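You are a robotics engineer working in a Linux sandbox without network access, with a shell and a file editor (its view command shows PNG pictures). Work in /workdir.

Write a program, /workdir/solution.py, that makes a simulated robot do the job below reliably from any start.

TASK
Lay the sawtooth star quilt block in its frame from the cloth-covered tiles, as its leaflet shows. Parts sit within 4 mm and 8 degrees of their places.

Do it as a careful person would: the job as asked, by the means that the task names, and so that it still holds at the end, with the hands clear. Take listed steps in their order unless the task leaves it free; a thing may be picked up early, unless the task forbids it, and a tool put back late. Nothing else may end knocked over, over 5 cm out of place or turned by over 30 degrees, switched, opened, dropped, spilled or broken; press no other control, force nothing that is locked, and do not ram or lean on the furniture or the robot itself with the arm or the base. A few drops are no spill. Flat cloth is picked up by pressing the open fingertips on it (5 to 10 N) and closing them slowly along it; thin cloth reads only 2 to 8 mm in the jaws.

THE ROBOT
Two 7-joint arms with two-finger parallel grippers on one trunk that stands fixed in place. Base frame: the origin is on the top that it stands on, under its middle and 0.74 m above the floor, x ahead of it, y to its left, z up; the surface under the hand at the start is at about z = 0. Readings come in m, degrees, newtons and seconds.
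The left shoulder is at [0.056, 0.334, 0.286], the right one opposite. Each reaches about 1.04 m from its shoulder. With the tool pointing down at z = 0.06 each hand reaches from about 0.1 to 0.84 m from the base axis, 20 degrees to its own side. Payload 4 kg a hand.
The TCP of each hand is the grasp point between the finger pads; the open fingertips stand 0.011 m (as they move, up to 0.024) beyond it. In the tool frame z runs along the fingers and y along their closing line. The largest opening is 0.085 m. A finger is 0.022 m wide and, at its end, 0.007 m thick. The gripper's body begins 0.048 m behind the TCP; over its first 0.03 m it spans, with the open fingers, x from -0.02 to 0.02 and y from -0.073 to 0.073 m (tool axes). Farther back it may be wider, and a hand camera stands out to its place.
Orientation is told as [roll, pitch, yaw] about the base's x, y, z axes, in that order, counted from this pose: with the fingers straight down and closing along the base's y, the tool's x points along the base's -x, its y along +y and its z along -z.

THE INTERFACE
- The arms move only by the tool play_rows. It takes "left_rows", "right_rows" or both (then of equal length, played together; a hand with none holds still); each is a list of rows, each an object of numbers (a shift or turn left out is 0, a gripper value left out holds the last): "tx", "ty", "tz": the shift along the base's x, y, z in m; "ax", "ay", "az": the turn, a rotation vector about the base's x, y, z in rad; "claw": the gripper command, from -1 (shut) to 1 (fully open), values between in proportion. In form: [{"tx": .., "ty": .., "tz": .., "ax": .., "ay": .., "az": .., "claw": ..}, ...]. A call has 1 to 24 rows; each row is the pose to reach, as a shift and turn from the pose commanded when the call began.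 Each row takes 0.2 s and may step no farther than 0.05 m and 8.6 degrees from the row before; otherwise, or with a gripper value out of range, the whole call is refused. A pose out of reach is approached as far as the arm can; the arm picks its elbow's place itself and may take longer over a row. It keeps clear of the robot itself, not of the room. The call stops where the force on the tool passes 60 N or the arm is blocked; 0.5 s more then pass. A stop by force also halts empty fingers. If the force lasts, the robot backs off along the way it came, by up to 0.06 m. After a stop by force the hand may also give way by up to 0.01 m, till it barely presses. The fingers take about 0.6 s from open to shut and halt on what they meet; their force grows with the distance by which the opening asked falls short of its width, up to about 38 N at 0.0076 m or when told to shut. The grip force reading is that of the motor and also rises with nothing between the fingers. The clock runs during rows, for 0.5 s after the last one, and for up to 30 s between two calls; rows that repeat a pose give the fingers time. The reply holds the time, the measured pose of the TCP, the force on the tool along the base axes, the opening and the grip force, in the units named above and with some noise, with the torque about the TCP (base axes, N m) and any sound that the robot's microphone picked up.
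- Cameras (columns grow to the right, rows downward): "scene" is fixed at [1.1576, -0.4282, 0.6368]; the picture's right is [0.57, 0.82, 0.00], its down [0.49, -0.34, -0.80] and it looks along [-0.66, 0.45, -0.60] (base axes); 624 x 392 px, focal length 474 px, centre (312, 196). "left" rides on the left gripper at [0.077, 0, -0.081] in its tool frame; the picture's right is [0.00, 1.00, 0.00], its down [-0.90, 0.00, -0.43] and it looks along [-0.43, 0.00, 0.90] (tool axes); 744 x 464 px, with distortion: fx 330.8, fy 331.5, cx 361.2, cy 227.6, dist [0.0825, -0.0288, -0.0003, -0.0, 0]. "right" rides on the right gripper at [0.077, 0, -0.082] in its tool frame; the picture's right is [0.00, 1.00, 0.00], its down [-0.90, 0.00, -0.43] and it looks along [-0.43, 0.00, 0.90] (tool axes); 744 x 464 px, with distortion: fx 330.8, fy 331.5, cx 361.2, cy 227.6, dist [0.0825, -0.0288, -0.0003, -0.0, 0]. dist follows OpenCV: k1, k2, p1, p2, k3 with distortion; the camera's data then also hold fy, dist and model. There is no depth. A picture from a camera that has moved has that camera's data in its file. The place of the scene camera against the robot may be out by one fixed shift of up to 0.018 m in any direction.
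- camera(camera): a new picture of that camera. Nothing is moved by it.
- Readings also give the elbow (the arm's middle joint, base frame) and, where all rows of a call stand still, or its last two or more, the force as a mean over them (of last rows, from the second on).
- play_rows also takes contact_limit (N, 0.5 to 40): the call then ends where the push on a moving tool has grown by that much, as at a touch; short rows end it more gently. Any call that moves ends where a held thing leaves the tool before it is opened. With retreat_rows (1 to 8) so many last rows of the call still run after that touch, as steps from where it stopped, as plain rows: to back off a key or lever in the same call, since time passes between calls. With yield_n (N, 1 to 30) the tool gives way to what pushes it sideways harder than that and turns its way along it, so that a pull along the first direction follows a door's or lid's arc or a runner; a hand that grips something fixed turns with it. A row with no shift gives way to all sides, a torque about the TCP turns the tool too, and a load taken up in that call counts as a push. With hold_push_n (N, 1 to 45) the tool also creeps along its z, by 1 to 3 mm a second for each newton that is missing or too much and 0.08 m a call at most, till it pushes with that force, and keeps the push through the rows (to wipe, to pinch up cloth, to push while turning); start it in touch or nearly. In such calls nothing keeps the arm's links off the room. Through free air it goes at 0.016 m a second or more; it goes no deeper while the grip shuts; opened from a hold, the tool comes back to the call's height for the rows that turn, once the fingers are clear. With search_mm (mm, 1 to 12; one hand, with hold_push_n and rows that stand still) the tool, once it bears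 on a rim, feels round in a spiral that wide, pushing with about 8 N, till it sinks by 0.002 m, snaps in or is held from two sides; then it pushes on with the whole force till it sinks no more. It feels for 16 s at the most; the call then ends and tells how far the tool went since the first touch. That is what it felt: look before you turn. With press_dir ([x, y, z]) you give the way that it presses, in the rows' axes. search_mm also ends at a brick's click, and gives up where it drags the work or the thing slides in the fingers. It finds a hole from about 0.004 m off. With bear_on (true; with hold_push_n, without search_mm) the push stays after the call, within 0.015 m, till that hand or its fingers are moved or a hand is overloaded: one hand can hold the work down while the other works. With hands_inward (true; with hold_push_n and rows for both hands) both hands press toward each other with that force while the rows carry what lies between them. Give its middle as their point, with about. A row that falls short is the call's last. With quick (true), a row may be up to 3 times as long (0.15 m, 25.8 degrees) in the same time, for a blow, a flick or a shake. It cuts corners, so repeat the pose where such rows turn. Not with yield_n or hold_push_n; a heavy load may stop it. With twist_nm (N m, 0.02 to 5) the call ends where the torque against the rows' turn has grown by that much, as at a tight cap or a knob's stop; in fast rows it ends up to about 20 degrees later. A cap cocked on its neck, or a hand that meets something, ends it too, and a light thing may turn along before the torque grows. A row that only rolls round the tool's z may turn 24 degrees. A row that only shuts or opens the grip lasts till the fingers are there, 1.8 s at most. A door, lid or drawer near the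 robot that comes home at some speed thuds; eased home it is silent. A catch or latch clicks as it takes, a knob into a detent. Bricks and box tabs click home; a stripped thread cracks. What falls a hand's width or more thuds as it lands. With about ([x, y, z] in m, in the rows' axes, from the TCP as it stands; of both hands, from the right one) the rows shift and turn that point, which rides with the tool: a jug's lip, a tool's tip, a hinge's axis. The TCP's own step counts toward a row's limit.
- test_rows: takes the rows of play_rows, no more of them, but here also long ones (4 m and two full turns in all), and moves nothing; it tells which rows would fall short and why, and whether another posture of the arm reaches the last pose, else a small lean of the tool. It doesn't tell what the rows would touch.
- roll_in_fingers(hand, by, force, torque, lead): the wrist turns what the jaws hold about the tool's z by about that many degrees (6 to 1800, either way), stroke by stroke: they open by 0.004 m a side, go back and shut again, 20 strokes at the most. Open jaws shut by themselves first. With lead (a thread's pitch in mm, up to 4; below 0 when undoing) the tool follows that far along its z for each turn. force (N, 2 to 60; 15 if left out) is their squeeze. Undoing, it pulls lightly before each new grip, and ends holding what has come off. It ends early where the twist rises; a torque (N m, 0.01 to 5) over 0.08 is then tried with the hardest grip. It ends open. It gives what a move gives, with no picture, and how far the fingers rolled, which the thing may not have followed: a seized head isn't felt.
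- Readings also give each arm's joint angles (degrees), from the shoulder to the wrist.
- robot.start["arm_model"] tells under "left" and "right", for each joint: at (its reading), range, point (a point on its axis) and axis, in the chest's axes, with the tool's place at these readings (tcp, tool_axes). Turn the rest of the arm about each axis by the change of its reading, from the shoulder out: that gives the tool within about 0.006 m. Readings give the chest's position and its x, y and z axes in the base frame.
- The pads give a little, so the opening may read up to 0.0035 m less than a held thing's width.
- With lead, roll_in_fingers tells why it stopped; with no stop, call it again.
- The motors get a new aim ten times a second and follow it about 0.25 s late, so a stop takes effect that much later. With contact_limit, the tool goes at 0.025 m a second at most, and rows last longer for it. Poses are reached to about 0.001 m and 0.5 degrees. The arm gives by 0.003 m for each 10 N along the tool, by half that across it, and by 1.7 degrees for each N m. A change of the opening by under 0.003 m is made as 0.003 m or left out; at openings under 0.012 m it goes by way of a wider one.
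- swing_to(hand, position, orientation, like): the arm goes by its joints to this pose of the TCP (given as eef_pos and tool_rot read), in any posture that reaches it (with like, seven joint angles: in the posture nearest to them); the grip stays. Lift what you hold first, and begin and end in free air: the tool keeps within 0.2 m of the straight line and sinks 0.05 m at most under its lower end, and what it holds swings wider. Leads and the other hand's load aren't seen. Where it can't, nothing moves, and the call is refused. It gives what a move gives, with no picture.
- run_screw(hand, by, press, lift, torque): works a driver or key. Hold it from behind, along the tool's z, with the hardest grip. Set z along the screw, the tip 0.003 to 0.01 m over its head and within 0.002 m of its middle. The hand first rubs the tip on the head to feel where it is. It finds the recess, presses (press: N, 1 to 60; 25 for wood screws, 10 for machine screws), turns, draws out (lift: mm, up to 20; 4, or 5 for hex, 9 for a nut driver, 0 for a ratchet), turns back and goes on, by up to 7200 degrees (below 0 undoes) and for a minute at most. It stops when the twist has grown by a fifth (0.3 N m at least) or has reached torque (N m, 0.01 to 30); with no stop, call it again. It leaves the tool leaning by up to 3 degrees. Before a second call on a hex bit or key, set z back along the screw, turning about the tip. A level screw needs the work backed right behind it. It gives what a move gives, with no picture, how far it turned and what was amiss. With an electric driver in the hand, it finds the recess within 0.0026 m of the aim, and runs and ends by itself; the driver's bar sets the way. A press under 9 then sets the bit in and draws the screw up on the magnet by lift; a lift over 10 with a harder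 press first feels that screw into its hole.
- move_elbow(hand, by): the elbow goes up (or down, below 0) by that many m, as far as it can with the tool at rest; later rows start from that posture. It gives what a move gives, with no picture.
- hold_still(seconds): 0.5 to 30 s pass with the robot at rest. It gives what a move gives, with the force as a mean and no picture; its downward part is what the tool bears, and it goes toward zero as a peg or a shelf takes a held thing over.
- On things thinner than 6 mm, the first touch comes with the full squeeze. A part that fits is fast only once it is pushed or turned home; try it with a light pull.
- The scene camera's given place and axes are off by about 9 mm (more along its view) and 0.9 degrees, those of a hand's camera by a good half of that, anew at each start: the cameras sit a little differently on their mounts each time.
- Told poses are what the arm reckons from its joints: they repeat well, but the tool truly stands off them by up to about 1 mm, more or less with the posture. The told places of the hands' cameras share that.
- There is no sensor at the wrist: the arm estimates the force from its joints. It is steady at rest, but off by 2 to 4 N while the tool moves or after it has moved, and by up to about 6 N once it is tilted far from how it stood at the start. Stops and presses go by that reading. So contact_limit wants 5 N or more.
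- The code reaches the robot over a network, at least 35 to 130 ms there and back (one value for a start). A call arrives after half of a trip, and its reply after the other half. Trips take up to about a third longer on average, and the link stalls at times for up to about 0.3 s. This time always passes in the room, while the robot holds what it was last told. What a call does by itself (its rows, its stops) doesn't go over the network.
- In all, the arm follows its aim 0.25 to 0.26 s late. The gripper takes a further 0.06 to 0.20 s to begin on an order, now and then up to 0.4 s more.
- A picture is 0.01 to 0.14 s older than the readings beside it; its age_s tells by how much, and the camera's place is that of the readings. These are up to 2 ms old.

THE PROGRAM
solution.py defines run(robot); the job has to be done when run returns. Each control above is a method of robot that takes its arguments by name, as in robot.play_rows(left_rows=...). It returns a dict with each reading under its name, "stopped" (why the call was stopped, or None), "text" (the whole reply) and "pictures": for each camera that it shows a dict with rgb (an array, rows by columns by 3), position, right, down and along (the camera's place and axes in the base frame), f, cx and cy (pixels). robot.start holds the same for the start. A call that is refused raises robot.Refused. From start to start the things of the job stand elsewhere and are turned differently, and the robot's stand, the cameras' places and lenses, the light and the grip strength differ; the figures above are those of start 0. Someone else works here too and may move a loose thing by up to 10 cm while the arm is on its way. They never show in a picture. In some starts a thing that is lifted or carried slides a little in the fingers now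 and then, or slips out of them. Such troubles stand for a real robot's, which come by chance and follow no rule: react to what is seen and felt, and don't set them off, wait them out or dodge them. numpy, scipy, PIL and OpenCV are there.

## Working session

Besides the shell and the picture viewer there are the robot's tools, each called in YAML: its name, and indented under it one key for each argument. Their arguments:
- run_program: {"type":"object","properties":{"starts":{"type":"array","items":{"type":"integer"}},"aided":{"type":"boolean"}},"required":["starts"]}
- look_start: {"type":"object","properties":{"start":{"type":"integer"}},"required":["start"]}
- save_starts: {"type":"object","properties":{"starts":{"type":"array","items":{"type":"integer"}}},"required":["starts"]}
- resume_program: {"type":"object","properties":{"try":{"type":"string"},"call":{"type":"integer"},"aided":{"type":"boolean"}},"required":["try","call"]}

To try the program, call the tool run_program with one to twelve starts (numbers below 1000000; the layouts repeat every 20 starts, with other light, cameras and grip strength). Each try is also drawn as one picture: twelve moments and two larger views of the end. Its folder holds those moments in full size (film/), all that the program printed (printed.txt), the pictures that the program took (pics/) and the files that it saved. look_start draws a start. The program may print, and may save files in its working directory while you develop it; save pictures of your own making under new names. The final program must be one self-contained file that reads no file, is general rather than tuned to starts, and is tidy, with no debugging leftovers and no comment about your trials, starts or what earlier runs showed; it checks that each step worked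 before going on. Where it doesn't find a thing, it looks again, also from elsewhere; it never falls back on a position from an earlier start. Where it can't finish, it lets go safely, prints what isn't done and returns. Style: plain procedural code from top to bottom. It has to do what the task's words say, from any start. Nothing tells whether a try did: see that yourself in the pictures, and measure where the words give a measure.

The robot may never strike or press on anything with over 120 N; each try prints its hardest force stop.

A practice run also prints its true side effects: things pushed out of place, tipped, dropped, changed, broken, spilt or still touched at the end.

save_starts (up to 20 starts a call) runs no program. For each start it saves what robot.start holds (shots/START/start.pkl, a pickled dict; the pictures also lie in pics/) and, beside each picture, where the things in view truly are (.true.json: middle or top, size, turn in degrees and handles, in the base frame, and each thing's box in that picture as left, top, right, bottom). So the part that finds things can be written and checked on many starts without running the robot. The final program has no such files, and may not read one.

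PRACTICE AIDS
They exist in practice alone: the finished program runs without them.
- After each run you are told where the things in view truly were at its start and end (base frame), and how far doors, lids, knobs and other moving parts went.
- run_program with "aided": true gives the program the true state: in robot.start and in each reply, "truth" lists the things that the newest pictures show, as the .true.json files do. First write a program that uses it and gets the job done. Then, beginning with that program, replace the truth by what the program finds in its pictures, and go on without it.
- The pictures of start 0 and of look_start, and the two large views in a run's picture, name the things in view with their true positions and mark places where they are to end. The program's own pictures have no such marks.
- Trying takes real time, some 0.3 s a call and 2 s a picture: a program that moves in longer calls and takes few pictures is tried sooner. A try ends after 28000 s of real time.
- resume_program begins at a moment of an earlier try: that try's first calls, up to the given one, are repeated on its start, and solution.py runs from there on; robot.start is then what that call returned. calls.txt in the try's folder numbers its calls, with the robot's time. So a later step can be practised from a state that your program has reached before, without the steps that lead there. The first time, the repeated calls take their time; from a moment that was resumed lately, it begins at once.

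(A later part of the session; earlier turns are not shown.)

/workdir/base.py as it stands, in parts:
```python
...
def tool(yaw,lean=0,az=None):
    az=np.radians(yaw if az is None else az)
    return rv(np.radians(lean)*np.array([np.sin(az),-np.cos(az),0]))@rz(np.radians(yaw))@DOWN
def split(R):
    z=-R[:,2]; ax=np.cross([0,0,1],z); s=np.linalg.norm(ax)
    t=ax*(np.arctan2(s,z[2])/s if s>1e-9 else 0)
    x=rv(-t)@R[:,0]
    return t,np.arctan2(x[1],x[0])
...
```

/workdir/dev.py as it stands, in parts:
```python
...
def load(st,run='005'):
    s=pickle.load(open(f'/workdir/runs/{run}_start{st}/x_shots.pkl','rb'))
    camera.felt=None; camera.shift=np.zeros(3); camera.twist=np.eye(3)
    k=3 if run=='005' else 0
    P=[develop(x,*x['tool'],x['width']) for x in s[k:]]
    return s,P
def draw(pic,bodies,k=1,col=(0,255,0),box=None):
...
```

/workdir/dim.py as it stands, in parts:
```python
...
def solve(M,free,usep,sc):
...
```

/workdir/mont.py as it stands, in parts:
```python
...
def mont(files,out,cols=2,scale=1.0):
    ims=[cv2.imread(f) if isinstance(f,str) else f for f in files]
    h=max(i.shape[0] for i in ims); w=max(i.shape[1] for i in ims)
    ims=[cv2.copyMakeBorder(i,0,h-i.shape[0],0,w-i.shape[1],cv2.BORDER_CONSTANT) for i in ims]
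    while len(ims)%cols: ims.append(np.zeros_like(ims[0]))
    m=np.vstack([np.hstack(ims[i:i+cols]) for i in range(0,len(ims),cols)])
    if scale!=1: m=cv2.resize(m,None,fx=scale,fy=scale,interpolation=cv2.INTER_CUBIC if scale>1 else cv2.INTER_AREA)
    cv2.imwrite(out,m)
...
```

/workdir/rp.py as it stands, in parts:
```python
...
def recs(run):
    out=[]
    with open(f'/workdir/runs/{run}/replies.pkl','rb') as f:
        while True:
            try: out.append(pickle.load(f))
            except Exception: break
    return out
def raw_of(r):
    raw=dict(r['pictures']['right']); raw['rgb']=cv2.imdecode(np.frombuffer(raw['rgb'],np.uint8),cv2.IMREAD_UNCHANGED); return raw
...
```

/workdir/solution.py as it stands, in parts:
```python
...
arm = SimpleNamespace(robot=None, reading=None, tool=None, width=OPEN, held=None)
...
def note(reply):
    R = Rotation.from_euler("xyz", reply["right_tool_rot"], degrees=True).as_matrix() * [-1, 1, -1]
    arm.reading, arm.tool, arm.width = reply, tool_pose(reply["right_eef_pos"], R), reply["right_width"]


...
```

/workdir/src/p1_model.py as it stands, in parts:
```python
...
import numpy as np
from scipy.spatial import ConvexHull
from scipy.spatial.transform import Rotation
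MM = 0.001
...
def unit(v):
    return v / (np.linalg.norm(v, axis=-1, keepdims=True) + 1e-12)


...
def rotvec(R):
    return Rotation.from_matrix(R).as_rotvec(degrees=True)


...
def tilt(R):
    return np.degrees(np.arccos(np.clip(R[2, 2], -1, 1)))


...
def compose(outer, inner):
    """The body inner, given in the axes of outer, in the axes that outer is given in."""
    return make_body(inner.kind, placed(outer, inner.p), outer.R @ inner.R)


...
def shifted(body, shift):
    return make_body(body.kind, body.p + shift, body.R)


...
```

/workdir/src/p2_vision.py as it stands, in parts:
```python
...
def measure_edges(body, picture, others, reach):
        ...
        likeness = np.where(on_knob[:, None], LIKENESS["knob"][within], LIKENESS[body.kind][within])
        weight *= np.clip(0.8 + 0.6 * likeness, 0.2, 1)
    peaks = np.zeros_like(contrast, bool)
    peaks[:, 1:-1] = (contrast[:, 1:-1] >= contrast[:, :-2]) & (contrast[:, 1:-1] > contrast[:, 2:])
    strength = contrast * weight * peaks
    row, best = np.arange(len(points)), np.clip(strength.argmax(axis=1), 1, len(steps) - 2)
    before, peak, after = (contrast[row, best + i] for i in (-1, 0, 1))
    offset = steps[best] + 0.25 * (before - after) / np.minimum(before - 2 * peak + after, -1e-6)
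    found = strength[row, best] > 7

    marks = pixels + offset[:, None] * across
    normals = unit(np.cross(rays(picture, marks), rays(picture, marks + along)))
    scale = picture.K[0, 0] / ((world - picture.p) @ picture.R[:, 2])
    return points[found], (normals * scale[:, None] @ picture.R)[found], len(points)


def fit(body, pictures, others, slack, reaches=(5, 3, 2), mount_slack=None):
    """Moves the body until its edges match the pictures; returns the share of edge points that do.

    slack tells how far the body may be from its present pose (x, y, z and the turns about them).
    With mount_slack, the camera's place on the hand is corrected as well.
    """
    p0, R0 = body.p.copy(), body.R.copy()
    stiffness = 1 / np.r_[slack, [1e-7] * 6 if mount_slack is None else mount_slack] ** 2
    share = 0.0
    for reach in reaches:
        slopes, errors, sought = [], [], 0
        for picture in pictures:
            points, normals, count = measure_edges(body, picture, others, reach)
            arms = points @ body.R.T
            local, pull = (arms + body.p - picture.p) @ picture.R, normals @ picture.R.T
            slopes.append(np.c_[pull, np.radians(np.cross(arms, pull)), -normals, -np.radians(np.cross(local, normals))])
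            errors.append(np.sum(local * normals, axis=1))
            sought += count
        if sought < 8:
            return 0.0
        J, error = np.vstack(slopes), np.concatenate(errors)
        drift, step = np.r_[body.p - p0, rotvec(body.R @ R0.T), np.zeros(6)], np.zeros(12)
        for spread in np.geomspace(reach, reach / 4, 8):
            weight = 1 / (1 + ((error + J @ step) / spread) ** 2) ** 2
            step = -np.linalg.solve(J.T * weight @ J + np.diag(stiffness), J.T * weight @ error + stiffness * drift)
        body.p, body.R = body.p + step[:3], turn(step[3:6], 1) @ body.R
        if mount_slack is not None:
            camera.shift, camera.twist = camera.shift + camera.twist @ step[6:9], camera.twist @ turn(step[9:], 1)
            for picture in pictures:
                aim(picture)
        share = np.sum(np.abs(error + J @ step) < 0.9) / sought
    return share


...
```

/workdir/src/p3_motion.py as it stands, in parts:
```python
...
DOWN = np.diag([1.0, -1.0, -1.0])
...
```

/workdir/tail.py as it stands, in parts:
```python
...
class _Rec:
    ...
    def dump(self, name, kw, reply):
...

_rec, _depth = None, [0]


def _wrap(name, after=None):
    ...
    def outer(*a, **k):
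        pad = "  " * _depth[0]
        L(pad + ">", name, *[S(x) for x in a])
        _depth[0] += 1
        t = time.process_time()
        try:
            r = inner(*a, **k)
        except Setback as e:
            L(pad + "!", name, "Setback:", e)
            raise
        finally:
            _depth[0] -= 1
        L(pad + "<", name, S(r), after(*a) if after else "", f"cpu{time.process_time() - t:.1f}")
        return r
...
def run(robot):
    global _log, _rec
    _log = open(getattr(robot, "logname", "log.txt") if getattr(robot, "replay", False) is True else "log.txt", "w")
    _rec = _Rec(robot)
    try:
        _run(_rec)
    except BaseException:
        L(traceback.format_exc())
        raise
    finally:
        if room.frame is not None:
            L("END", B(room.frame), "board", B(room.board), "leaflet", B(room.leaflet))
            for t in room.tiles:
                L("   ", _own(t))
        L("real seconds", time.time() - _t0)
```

View /workdir/v/a.png

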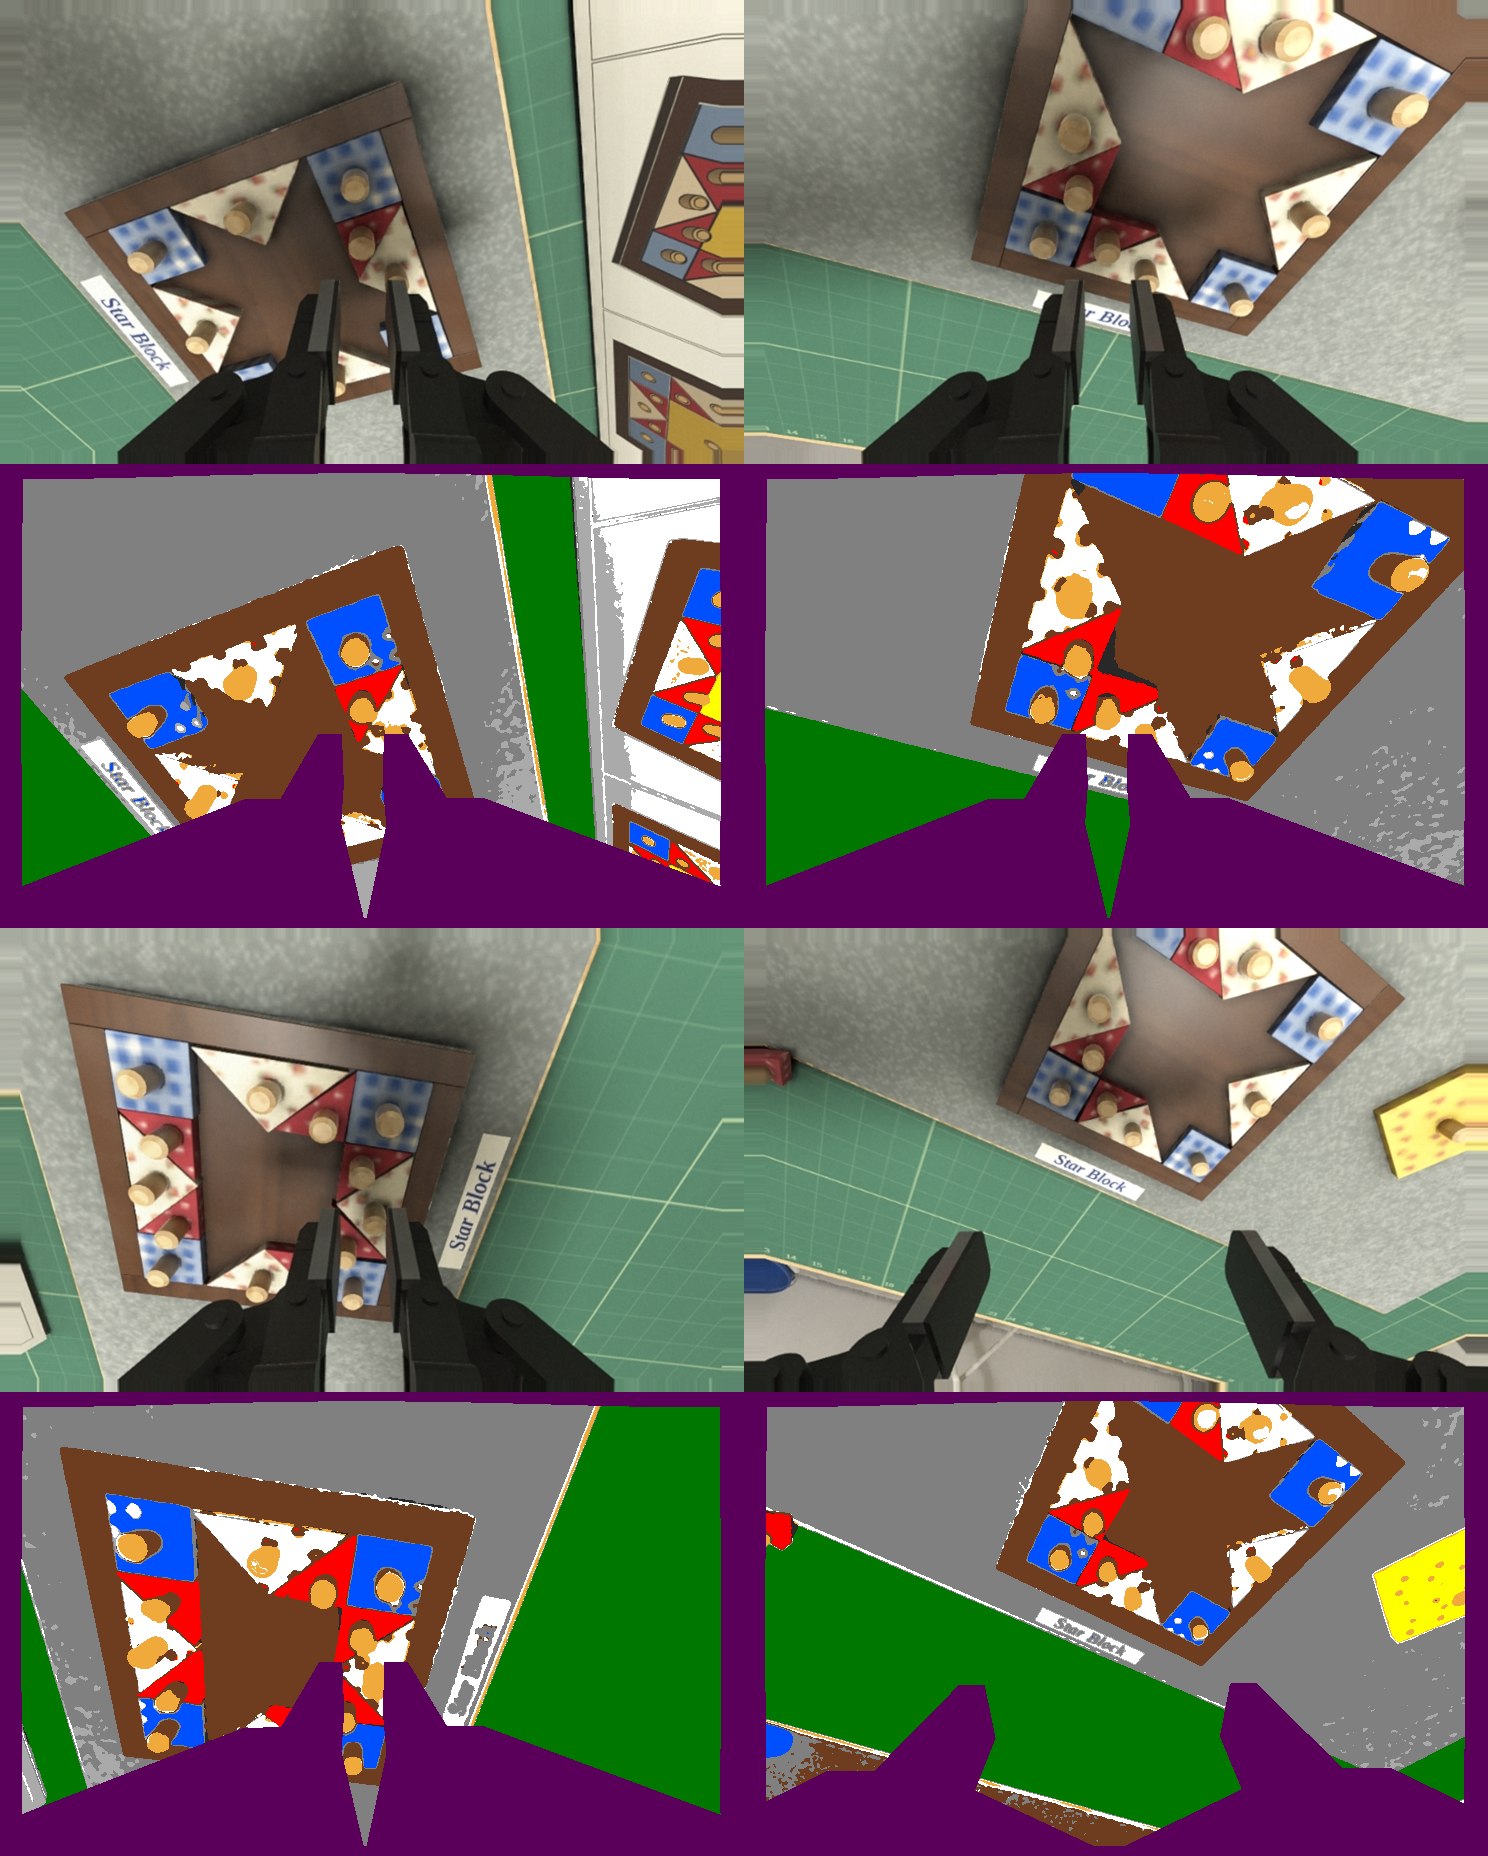

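```bash
cd /workdir && python - <<'EOF'
s=open('tail.py').read()
s=s.replace('''        _depth[0] += 1
        t = time.process_time()
''','''        _depth[0] += 1
        if name in ("measure_held_tile", "confirm", "measure_frame", "pick", "add_missing_tiles", "lay", "set_down", "check_block", "work_on"):
            pickle.dump(dict(name=name, n=_rec.n, pic=_rec.pics, args=[_light(x) for x in a], held=_light(arm.held), tool=_light(arm.tool),
                             room={k: _light(v) for k, v in vars(room).items()}, camera=dict(vars(camera))), _cases)
            _cases.flush()
        t = time.process_time()
''')
s=s.replace('''_rec, _depth = None, [0]
''','''_rec, _depth, _cases = None, [0], None
_develop = develop


def develop(*a):
    picture = _develop(*a)
    picture.number = _rec.pics
    return picture


def _light(v):
    if isinstance(v, SimpleNamespace):
        if hasattr(v, "rgb"):
            return v.number
        return SimpleNamespace(**{k: _light(x) for k, x in vars(v).items()})
    return [_light(x) for x in v] if isinstance(v, list) else v
''')
s=s.replace('''    global _log, _rec
''','''    global _log, _rec, _cases
    _cases = open(robot.casename if getattr(robot, "replay", False) is True else "cases.pkl", "wb")
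''')
open('tail.py','w').write(s)
EOF
cat > replay.py <<'EOF'
"""replay.py run [new]: runs the run's own program (or the present src) against its recorded replies"""
import sys, pickle, cv2, numpy as np, glob
run=sys.argv[1]
src=open(f'/workdir/runs/{run}/solution.py').read().split('\n\n# ================================================================ development')[0]
if len(sys.argv)>2: src=''.join(open(f).read() for f in sorted(glob.glob('/workdir/src/p*.py')))
G={}; exec(compile(src+open('/workdir/tail.py').read(),'prog','exec'),G)
class End(BaseException): pass
class Robot:
    replay=True; logname=f'/workdir/runs/{run}/replay_log.txt'; casename=f'/workdir/runs/{run}/cases.pkl' if len(sys.argv)<3 else '/dev/null'
    class Refused(Exception): pass
    def __init__(s):
        s.f=open(f'/workdir/runs/{run}/replies.pkl','rb'); s.start=s.next('start')
    def next(s,name):
        try: n,kw,r=pickle.load(s.f)
        except Exception: raise End('end of record')
        if n!=name: raise End(f'diverged: {n} recorded, {name} asked')
        if isinstance(r,str): raise s.Refused(r)
        for v in r.get('pictures',{}).values(): v['rgb']=cv2.imdecode(np.frombuffer(v['rgb'],np.uint8),cv2.IMREAD_UNCHANGED)
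        return r
    def __getattr__(s,name): return lambda **kw: s.next(name)
try: G['run'](Robot())
except End as e: print(e)
EOF
(timeout 500 python replay.py 007_start1 | tail -1) & (timeout 500 python replay.py 007_start3 | tail -1); wait; ls -la runs/007_start*/cases.pkl; wc -l runs/007_start*/*log.txt
cat >> rp.py <<'EOF'
def cases(run,names):
    out=[]
    with open(f'/workdir/runs/{run}/cases.pkl','rb') as f:
        while True:
            try: c=pickle.load(f)
            except Exception: break
            if c['name'] in names: out.append(c)
    return out
_cache={}
def raws(run):
    if run not in _cache:
        _cache.clear(); out={}; k=0
        for name,kw,r in recs(run):
            if not isinstance(r,dict): continue
            if 'right_eef_pos' in r and name!='test_rows': last=r
            if name=='camera': k+=1; out[k]=(r,last)
        _cache[run]=out
    return _cache[run]
def pic(run,k):
    r,last=raws(run)[k]; note(last); p=develop(raw_of(r),arm.tool.p,arm.tool.R,arm.width); p.number=k; p.truth=r.get('truth'); return p
def restore(c):
    import copy
    c=copy.deepcopy(c)
    vars(camera).update(c['camera']); vars(room).update(c['room']); arm.held=c['held']; arm.tool=c['tool']
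    return c['args']
EOF
```

```text
Not done. Tiles not in place: red, red, yellow
Not done. Tiles not in place: cream, cream, cream, cream, red, red, red, red, red, red, red, red, yellow
-rw-r--r-- 1 agent agent 591169 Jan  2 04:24 runs/007_start1/cases.pkl
-rw-r--r-- 1 agent agent 951873 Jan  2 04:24 runs/007_start3/cases.pkl
   594 runs/007_start1/log.txt
   594 runs/007_start1/replay_log.txt
  1006 runs/007_start3/log.txt
  1006 runs/007_start3/replay_log.txt
  3200 total
```

```bash
cd /workdir && python - <<'EOF'
s=open('src/p2_vision.py').read()
s=s.replace('''    found = strength[row, best] > 7
''','''    found = strength[row, best] > np.clip(profile.max(axis=2).mean(axis=1) / 14, 4, 7)
''')
s=s.replace('''def fit(body, pictures, others, slack, reaches=(5, 3, 2), mount_slack=None):
    """Moves the body until its edges match the pictures; returns the share of edge points that do.

    slack tells how far the body may be from its present pose (x, y, z and the turns about them).
    With mount_slack, the camera's place on the hand is corrected as well.
    """
    p0, R0 = body.p.copy(), body.R.copy()
    stiffness = 1 / np.r_[slack, [1e-7] * 6 if mount_slack is None else mount_slack] ** 2
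''','''def fit(body, pictures, others, slack, reaches=(5, 3, 2), mount_slack=None, axes=np.eye(3)):
    """Moves the body until its edges match the pictures; returns the share of edge points that do.

    slack tells how far the body may be from its present pose, along the axes and about them.
    With mount_slack, the camera's place on the hand is corrected as well.
    """
    p0, R0 = body.p.copy(), body.R.copy()
    basis = block_diag(axes, axes, np.eye(6))
    stiffness = basis / np.r_[slack, [1e-7] * 6 if mount_slack is None else mount_slack] ** 2 @ basis.T
''')
s=s.replace('''            step = -np.linalg.solve(J.T * weight @ J + np.diag(stiffness), J.T * weight @ error + stiffness * drift)
''','''            step = -np.linalg.solve(J.T * weight @ J + stiffness, J.T * weight @ error + stiffness @ drift)
''')
s=s.replace('''        share = np.sum(np.abs(error + J @ step) < 0.9) / sought
''','''        share = np.sum(np.abs(error + J @ step) < np.maximum(0.9, 0.4 * MM * np.linalg.norm(J[:, :3], axis=1))) / sought
''')
open('src/p2_vision.py','w').write(s)
s=open('src/p1_model.py').read()
s=s.replace('from scipy.spatial import ConvexHull','from scipy.linalg import block_diag\nfrom scipy.spatial import ConvexHull')
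open('src/p1_model.py','w').write(s)
EOF
cat > t23.py <<'EOF'
import sys
exec(open('rp.py').read())
ims=[]
for run in sys.argv[1:]:
    for c in cases(run,['measure_held_tile']):
        restore(c); p=pic(run,c['args'][0])
        e=compose(p.tool,arm.held); y=p.tool.R[:,1]; a=unit(e.R[:,2]-y*(y@e.R[:,2])); axes=np.c_[np.cross(y,a),y,a]
        out=[]
        for sl in ([1.5*MM,.6*MM,.15*MM,.1,.15,4],[2*MM,.6*MM,2*MM,.3,4,4]):
            t=shifted(e,0); fit(t,[p],[],np.array(sl),(6,4),axes=axes); sh=fit(t,[p],[],np.array(sl),(3,2),axes=axes)
            out.append(f'{sh:.2f} d{np.round((t.p-e.p)@axes*1000,1)} r{np.round(rotvec(t.R@e.R.T)@axes,1)}')
            if len(out)==1: t0=t;s0=sh
        print(run[-1],p.number,e.kind,f'lean{tilt(DOWN@arm.held.R):.0f}',' | '.join(out))
        if s0<0.8:
            im=draw(p,[t0],3)[620:1250,700:1500].copy(); cv2.putText(im,f'{run} {p.number} {s0:.2f}',(10,30),0,1,(255,255,255),2); ims.append(im)
mont(ims[:12],'v/a.png',3,0.65)
EOF
timeout 200 python t23.py 007_start1 007_start3
```

```text
1 17 blue lean10 0.77 d[-1.4  0.7  0. ] r[-0. -0.  0.] | 0.78 d[-1.7  0.7  1.1] r[-0.1  0.4  0. ]
1 20 blue lean0 0.78 d[ 0.3 -0.1  0. ] r[-0. -0. -0.] | 0.73 d[ 0.1 -0.1  0.5] r[-0.  -0.4 -0. ]
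1 23 blue lean10 0.62 d[ 0.3 -0.8 -0. ] r[ 0.   0.  -3.7] | 0.81 d[-1.6 -0.8 -0.5] r[ 0.   7.6 -4.4]
1 26 blue lean10 0.68 d[ 0.3 -0.4  0. ] r[ 0.  0. -0.] | 0.73 d[-0.7 -0.2  1.2] r[ 0.2  0.6 -0.5]
1 29 cream lean10 0.62 d[-1.6 -1.2  0. ] r[-0.  -0.   0.3] | 0.79 d[-2.8 -1.   4. ] r[ 0.  -0.4  0.4]
1 36 cream lean30 0.94 d[ 0.2 -0.3  0. ] r[-0.  -0.   4.4] | 0.94 d[ 0.1 -0.1  0.8] r[-0.1 -0.5  4.4]
1 37 cream lean31 0.73 d[0.6 0.3 0. ] r[ 0.  -0.   2.1] | 0.81 d[1.5 0.4 2.9] r[ 0.  -7.7  2.5]
1 40 cream lean0 0.69 d[-0.  -0.4  0. ] r[0.  0.  0.4] | 0.75 d[ 0.  -0.3 -0.1] r[0.1 0.3 0.5]
1 41 cream lean1 0.70 d[ 0.7 -0.3  0. ] r[-0.   0.   0.1] | 0.73 d[-0.7 -0.1  3.1] r[-0.1 -1.5  0.4]
1 44 cream lean0 0.74 d[0.1 0.4 0. ] r[ 0.   0.  -0.2] | 0.75 d[ 1.   0.4 -1.4] r[ 0.   0.2 -0.7]
1 45 cream lean0 0.68 d[ 0.  -0.5  0. ] r[-0.   0.   0.6] | 0.71 d[-1.3 -0.4  2.6] r[ 0.  -0.8  0.6]
1 48 cream lean0 0.74 d[ 0.6 -0.5  0. ] r[ 0.   0.  -0.1] | 0.74 d[ 0.7 -0.3 -0.3] r[ 0.1  1.4 -0.2]
1 49 cream lean1 0.73 d[1.1 0.  0.1] r[-0.   0.   0.6] | 0.76 d[-0.2  0.1  2.7] r[-0.1 -2.   0.8]
1 52 cream lean0 0.70 d[ 0.4 -0.4  0. ] r[-0.   0.  -0.3] | 0.77 d[ 1.1 -0.4 -1.2] r[-0.  -0.5 -0.7]
1 53 cream lean1 0.59 d[ 0.8 -0.1  0. ] r[-0.   0.  -0.2] | 0.74 d[-0.9  0.   3.2] r[ 0.  -0.3 -0.3]
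1 56 cream lean0 0.69 d[ 0.2 -0.8  0. ] r[-0.   0.   0.2] | 0.64 d[ 0.2 -0.9  0.1] r[ 0.  -1.8  0.6]
1 57 cream lean2 0.61 d[ 1.5 -0.3  0. ] r[-0.   0.   0.4] | 0.68 d[ 0.  -0.1  3.2] r[-0.  -1.7  0.3]
1 60 cream lean0 0.63 d[ 0.7  0.9 -0. ] r[-0.   0.  -0.1] | 0.58 d[0.3 0.6 0.4] r[-0.  -1.3  0.3]
1 61 cream lean13 0.43 d[-0.8  0.5  0. ] r[-0.  0. -2.] | 0.40 d[-2.2  0.7  2.2] r[ 0.   5.6 -2.3]
1 62 cream lean30 0.71 d[-0.6 -0.1  0. ] r[ 0.  -0.  -0.2] | 0.70 d[-0.3  0.   1.9] r[ 0.1 -2.3 -0.2]
1 63 cream lean31 0.49 d[-1.1 -0.1 -0. ] r[-0.   0.   1.5] | 0.48 d[-1.7  0.  -0. ] r[0.  2.9 0.3]
1 64 cream lean28 0.63 d[-0.3  0.4  0. ] r[-0.   0.  -0.2] | 0.62 d[-0.8  0.4 -1.2] r[ 0.   2.8 -0.2]
1 69 cream lean0 0.76 d[-0.6 -0.7  0. ] r[ 0.  -0.   0.5] | 0.77 d[-1.1 -0.6  1. ] r[0.1 0.  0.6]
3 17 blue lean0 0.85 d[-0.6 -0.7  0. ] r[-0.  0. -0.] | 0.76 d[-1.  -0.7  0.9] r[0. 0. 0.]
3 20 blue lean0 0.82 d[ 0.3 -0.6  0. ] r[ 0.  -0.   0.4] | 0.86 d[ 0.2 -0.6  0.8] r[ 0.  -1.4  0.3]
3 23 blue lean10 0.77 d[0.1 0.7 0. ] r[-0.   0.   0.1] | 0.77 d[-0.6  0.7 -0.8] r[-0.1  5.4  1.3]
3 26 blue lean10 0.72 d[-1.4 -0.9  0. ] r[-0.  -0.  -0.1] | 0.78 d[-1.8 -0.7  1.5] r[ 0.  -0.8  0.1]
3 29 cream lean10 0.80 d[0.1 0.8 0. ] r[-0.  -0.   0.2] | 0.73 d[-2.9  0.8  5. ] r[-0.  -6.1 -0.5]
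3 32 cream lean30 0.93 d[ 0.1  0.1 -0.1] r[ 0.  -0.   0.3] | 0.93 d[ 0.3  0.2 -1. ] r[-0.  -0.5  0.3]
3 35 cream lean40 1.00 d[-0.1 -0.2  0. ] r[0. 0. 0.] | 1.00 d[-0.2 -0.2  0.3] r[0.  0.2 0. ]
3 38 cream lean40 1.00 d[-0.1  0.1  0. ] r[-0.   0.  -0.1] | 1.00 d[-0.1  0.1  0.6] r[ 0.  -0.1 -0.1]
3 41 red lean0 0.82 d[ 0.1  0.2 -0. ] r[ 0.  -0.  -0.3] | 0.84 d[ 0.5  0.3 -0.7] r[ 0.  -0.5 -0.4]
3 44 red lean0 0.92 d[ 0.4  0.5 -0. ] r[-0.  -0.  -0.3] | 0.94 d[ 1.   0.4 -1.2] r[-0.   0.3 -0.3]
3 47 red lean0 0.86 d[ 0.2  0.5 -0. ] r[-0.  -0.  -0.4] | 0.86 d[ 0.4  0.5 -0.4] r[ 0.   0.5 -0.4]
3 52 red lean20 0.66 d[0.7 0.6 0. ] r[-0.   0.   1.4] | 0.93 d[ 0.9  0.7 -1.4] r[-0.1  6.   1.7]
3 55 red lean0 0.80 d[ 0.2 -0.3 -0. ] r[ 0.  -0.   0.1] | 0.87 d[ 0.7 -0.3 -0.9] r[ 0.  -0.2  0.1]
3 58 red lean31 0.81 d[ 0.9 -0.3 -0. ] r[0.  0.  0.7] | 0.85 d[ 0.3 -0.4 -0.3] r[0.  3.6 0.2]
3 59 red lean34 0.48 d[ 3.  -0.4  0.1] r[-0.   0.   9.4] | 0.43 d[-2.5 -0.3  1.8] r[-0.  -3.1 -0.7]
3 64 red lean0 0.75 d[ 0.3  0.5 -0. ] r[ 0.  -0.  -0.1] | 0.78 d[ 0.9  0.5 -1. ] r[ 0.   0.2 -0.2]
3 65 red lean3 0.81 d[ 1.5 -0.1  0. ] r[ 0.  -0.  -1.4] | 0.89 d[1.4 0.2 1.3] r[ 0.  -4.5 -0.3]
3 71 red lean0 0.81 d[-0.1  0.8  0. ] r[ 0.   0.  -0.3] | 0.91 d[ 0.6  0.9 -1.7] r[-0.   1.8 -0.7]
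3 72 red lean1 0.85 d[1.6 1.  0.1] r[ 0.   0.  -0.3] | 0.89 d[-0.2  0.3  2.2] r[ 0.1  0.6 -0.6]
3 75 red lean0 0.86 d[ 0.9 -0.3 -0. ] r[ 0. -0. -0.] | 0.84 d[ 1.3 -0.2 -0.6] r[ 0.1 -0.3  0. ]
3 76 red lean1 0.76 d[0.3 0.6 0. ] r[0.  0.  0.5] | 0.89 d[-0.6  0.2  0.8] r[0.1 1.5 0. ]
3 79 red lean0 0.76 d[-0.1 -0.4 -0. ] r[ 0.  -0.   0.2] | 0.84 d[ 0.8 -0.3 -1.4] r[ 0.1 -0.   0.2]
3 80 red lean6 0.89 d[ 0.3 -0.3  0. ] r[ 0.  -0.   1.1] | 0.86 d[ 1.1 -0.2 -0.9] r[ 0.1 -0.8  1.3]
3 83 red lean0 0.83 d[-0.  -0.6 -0. ] r[ 0.  -0.   0.2] | 0.80 d[ 0.7 -0.6 -1.3] r[0.1 0.2 0.1]
3 86 red lean10 0.86 d[0.4 0.4 0. ] r[-0.   0.  -0.4] | 0.98 d[ 0.8  0.5 -1.4] r[-0.   4.5  0.5]
3 90 red lean0 0.75 d[-0.1  0.8 -0. ] r[-0.  -0.   0.1] | 0.85 d[ 0.7  0.7 -1.3] r[-0.1  0.1  0.1]
```

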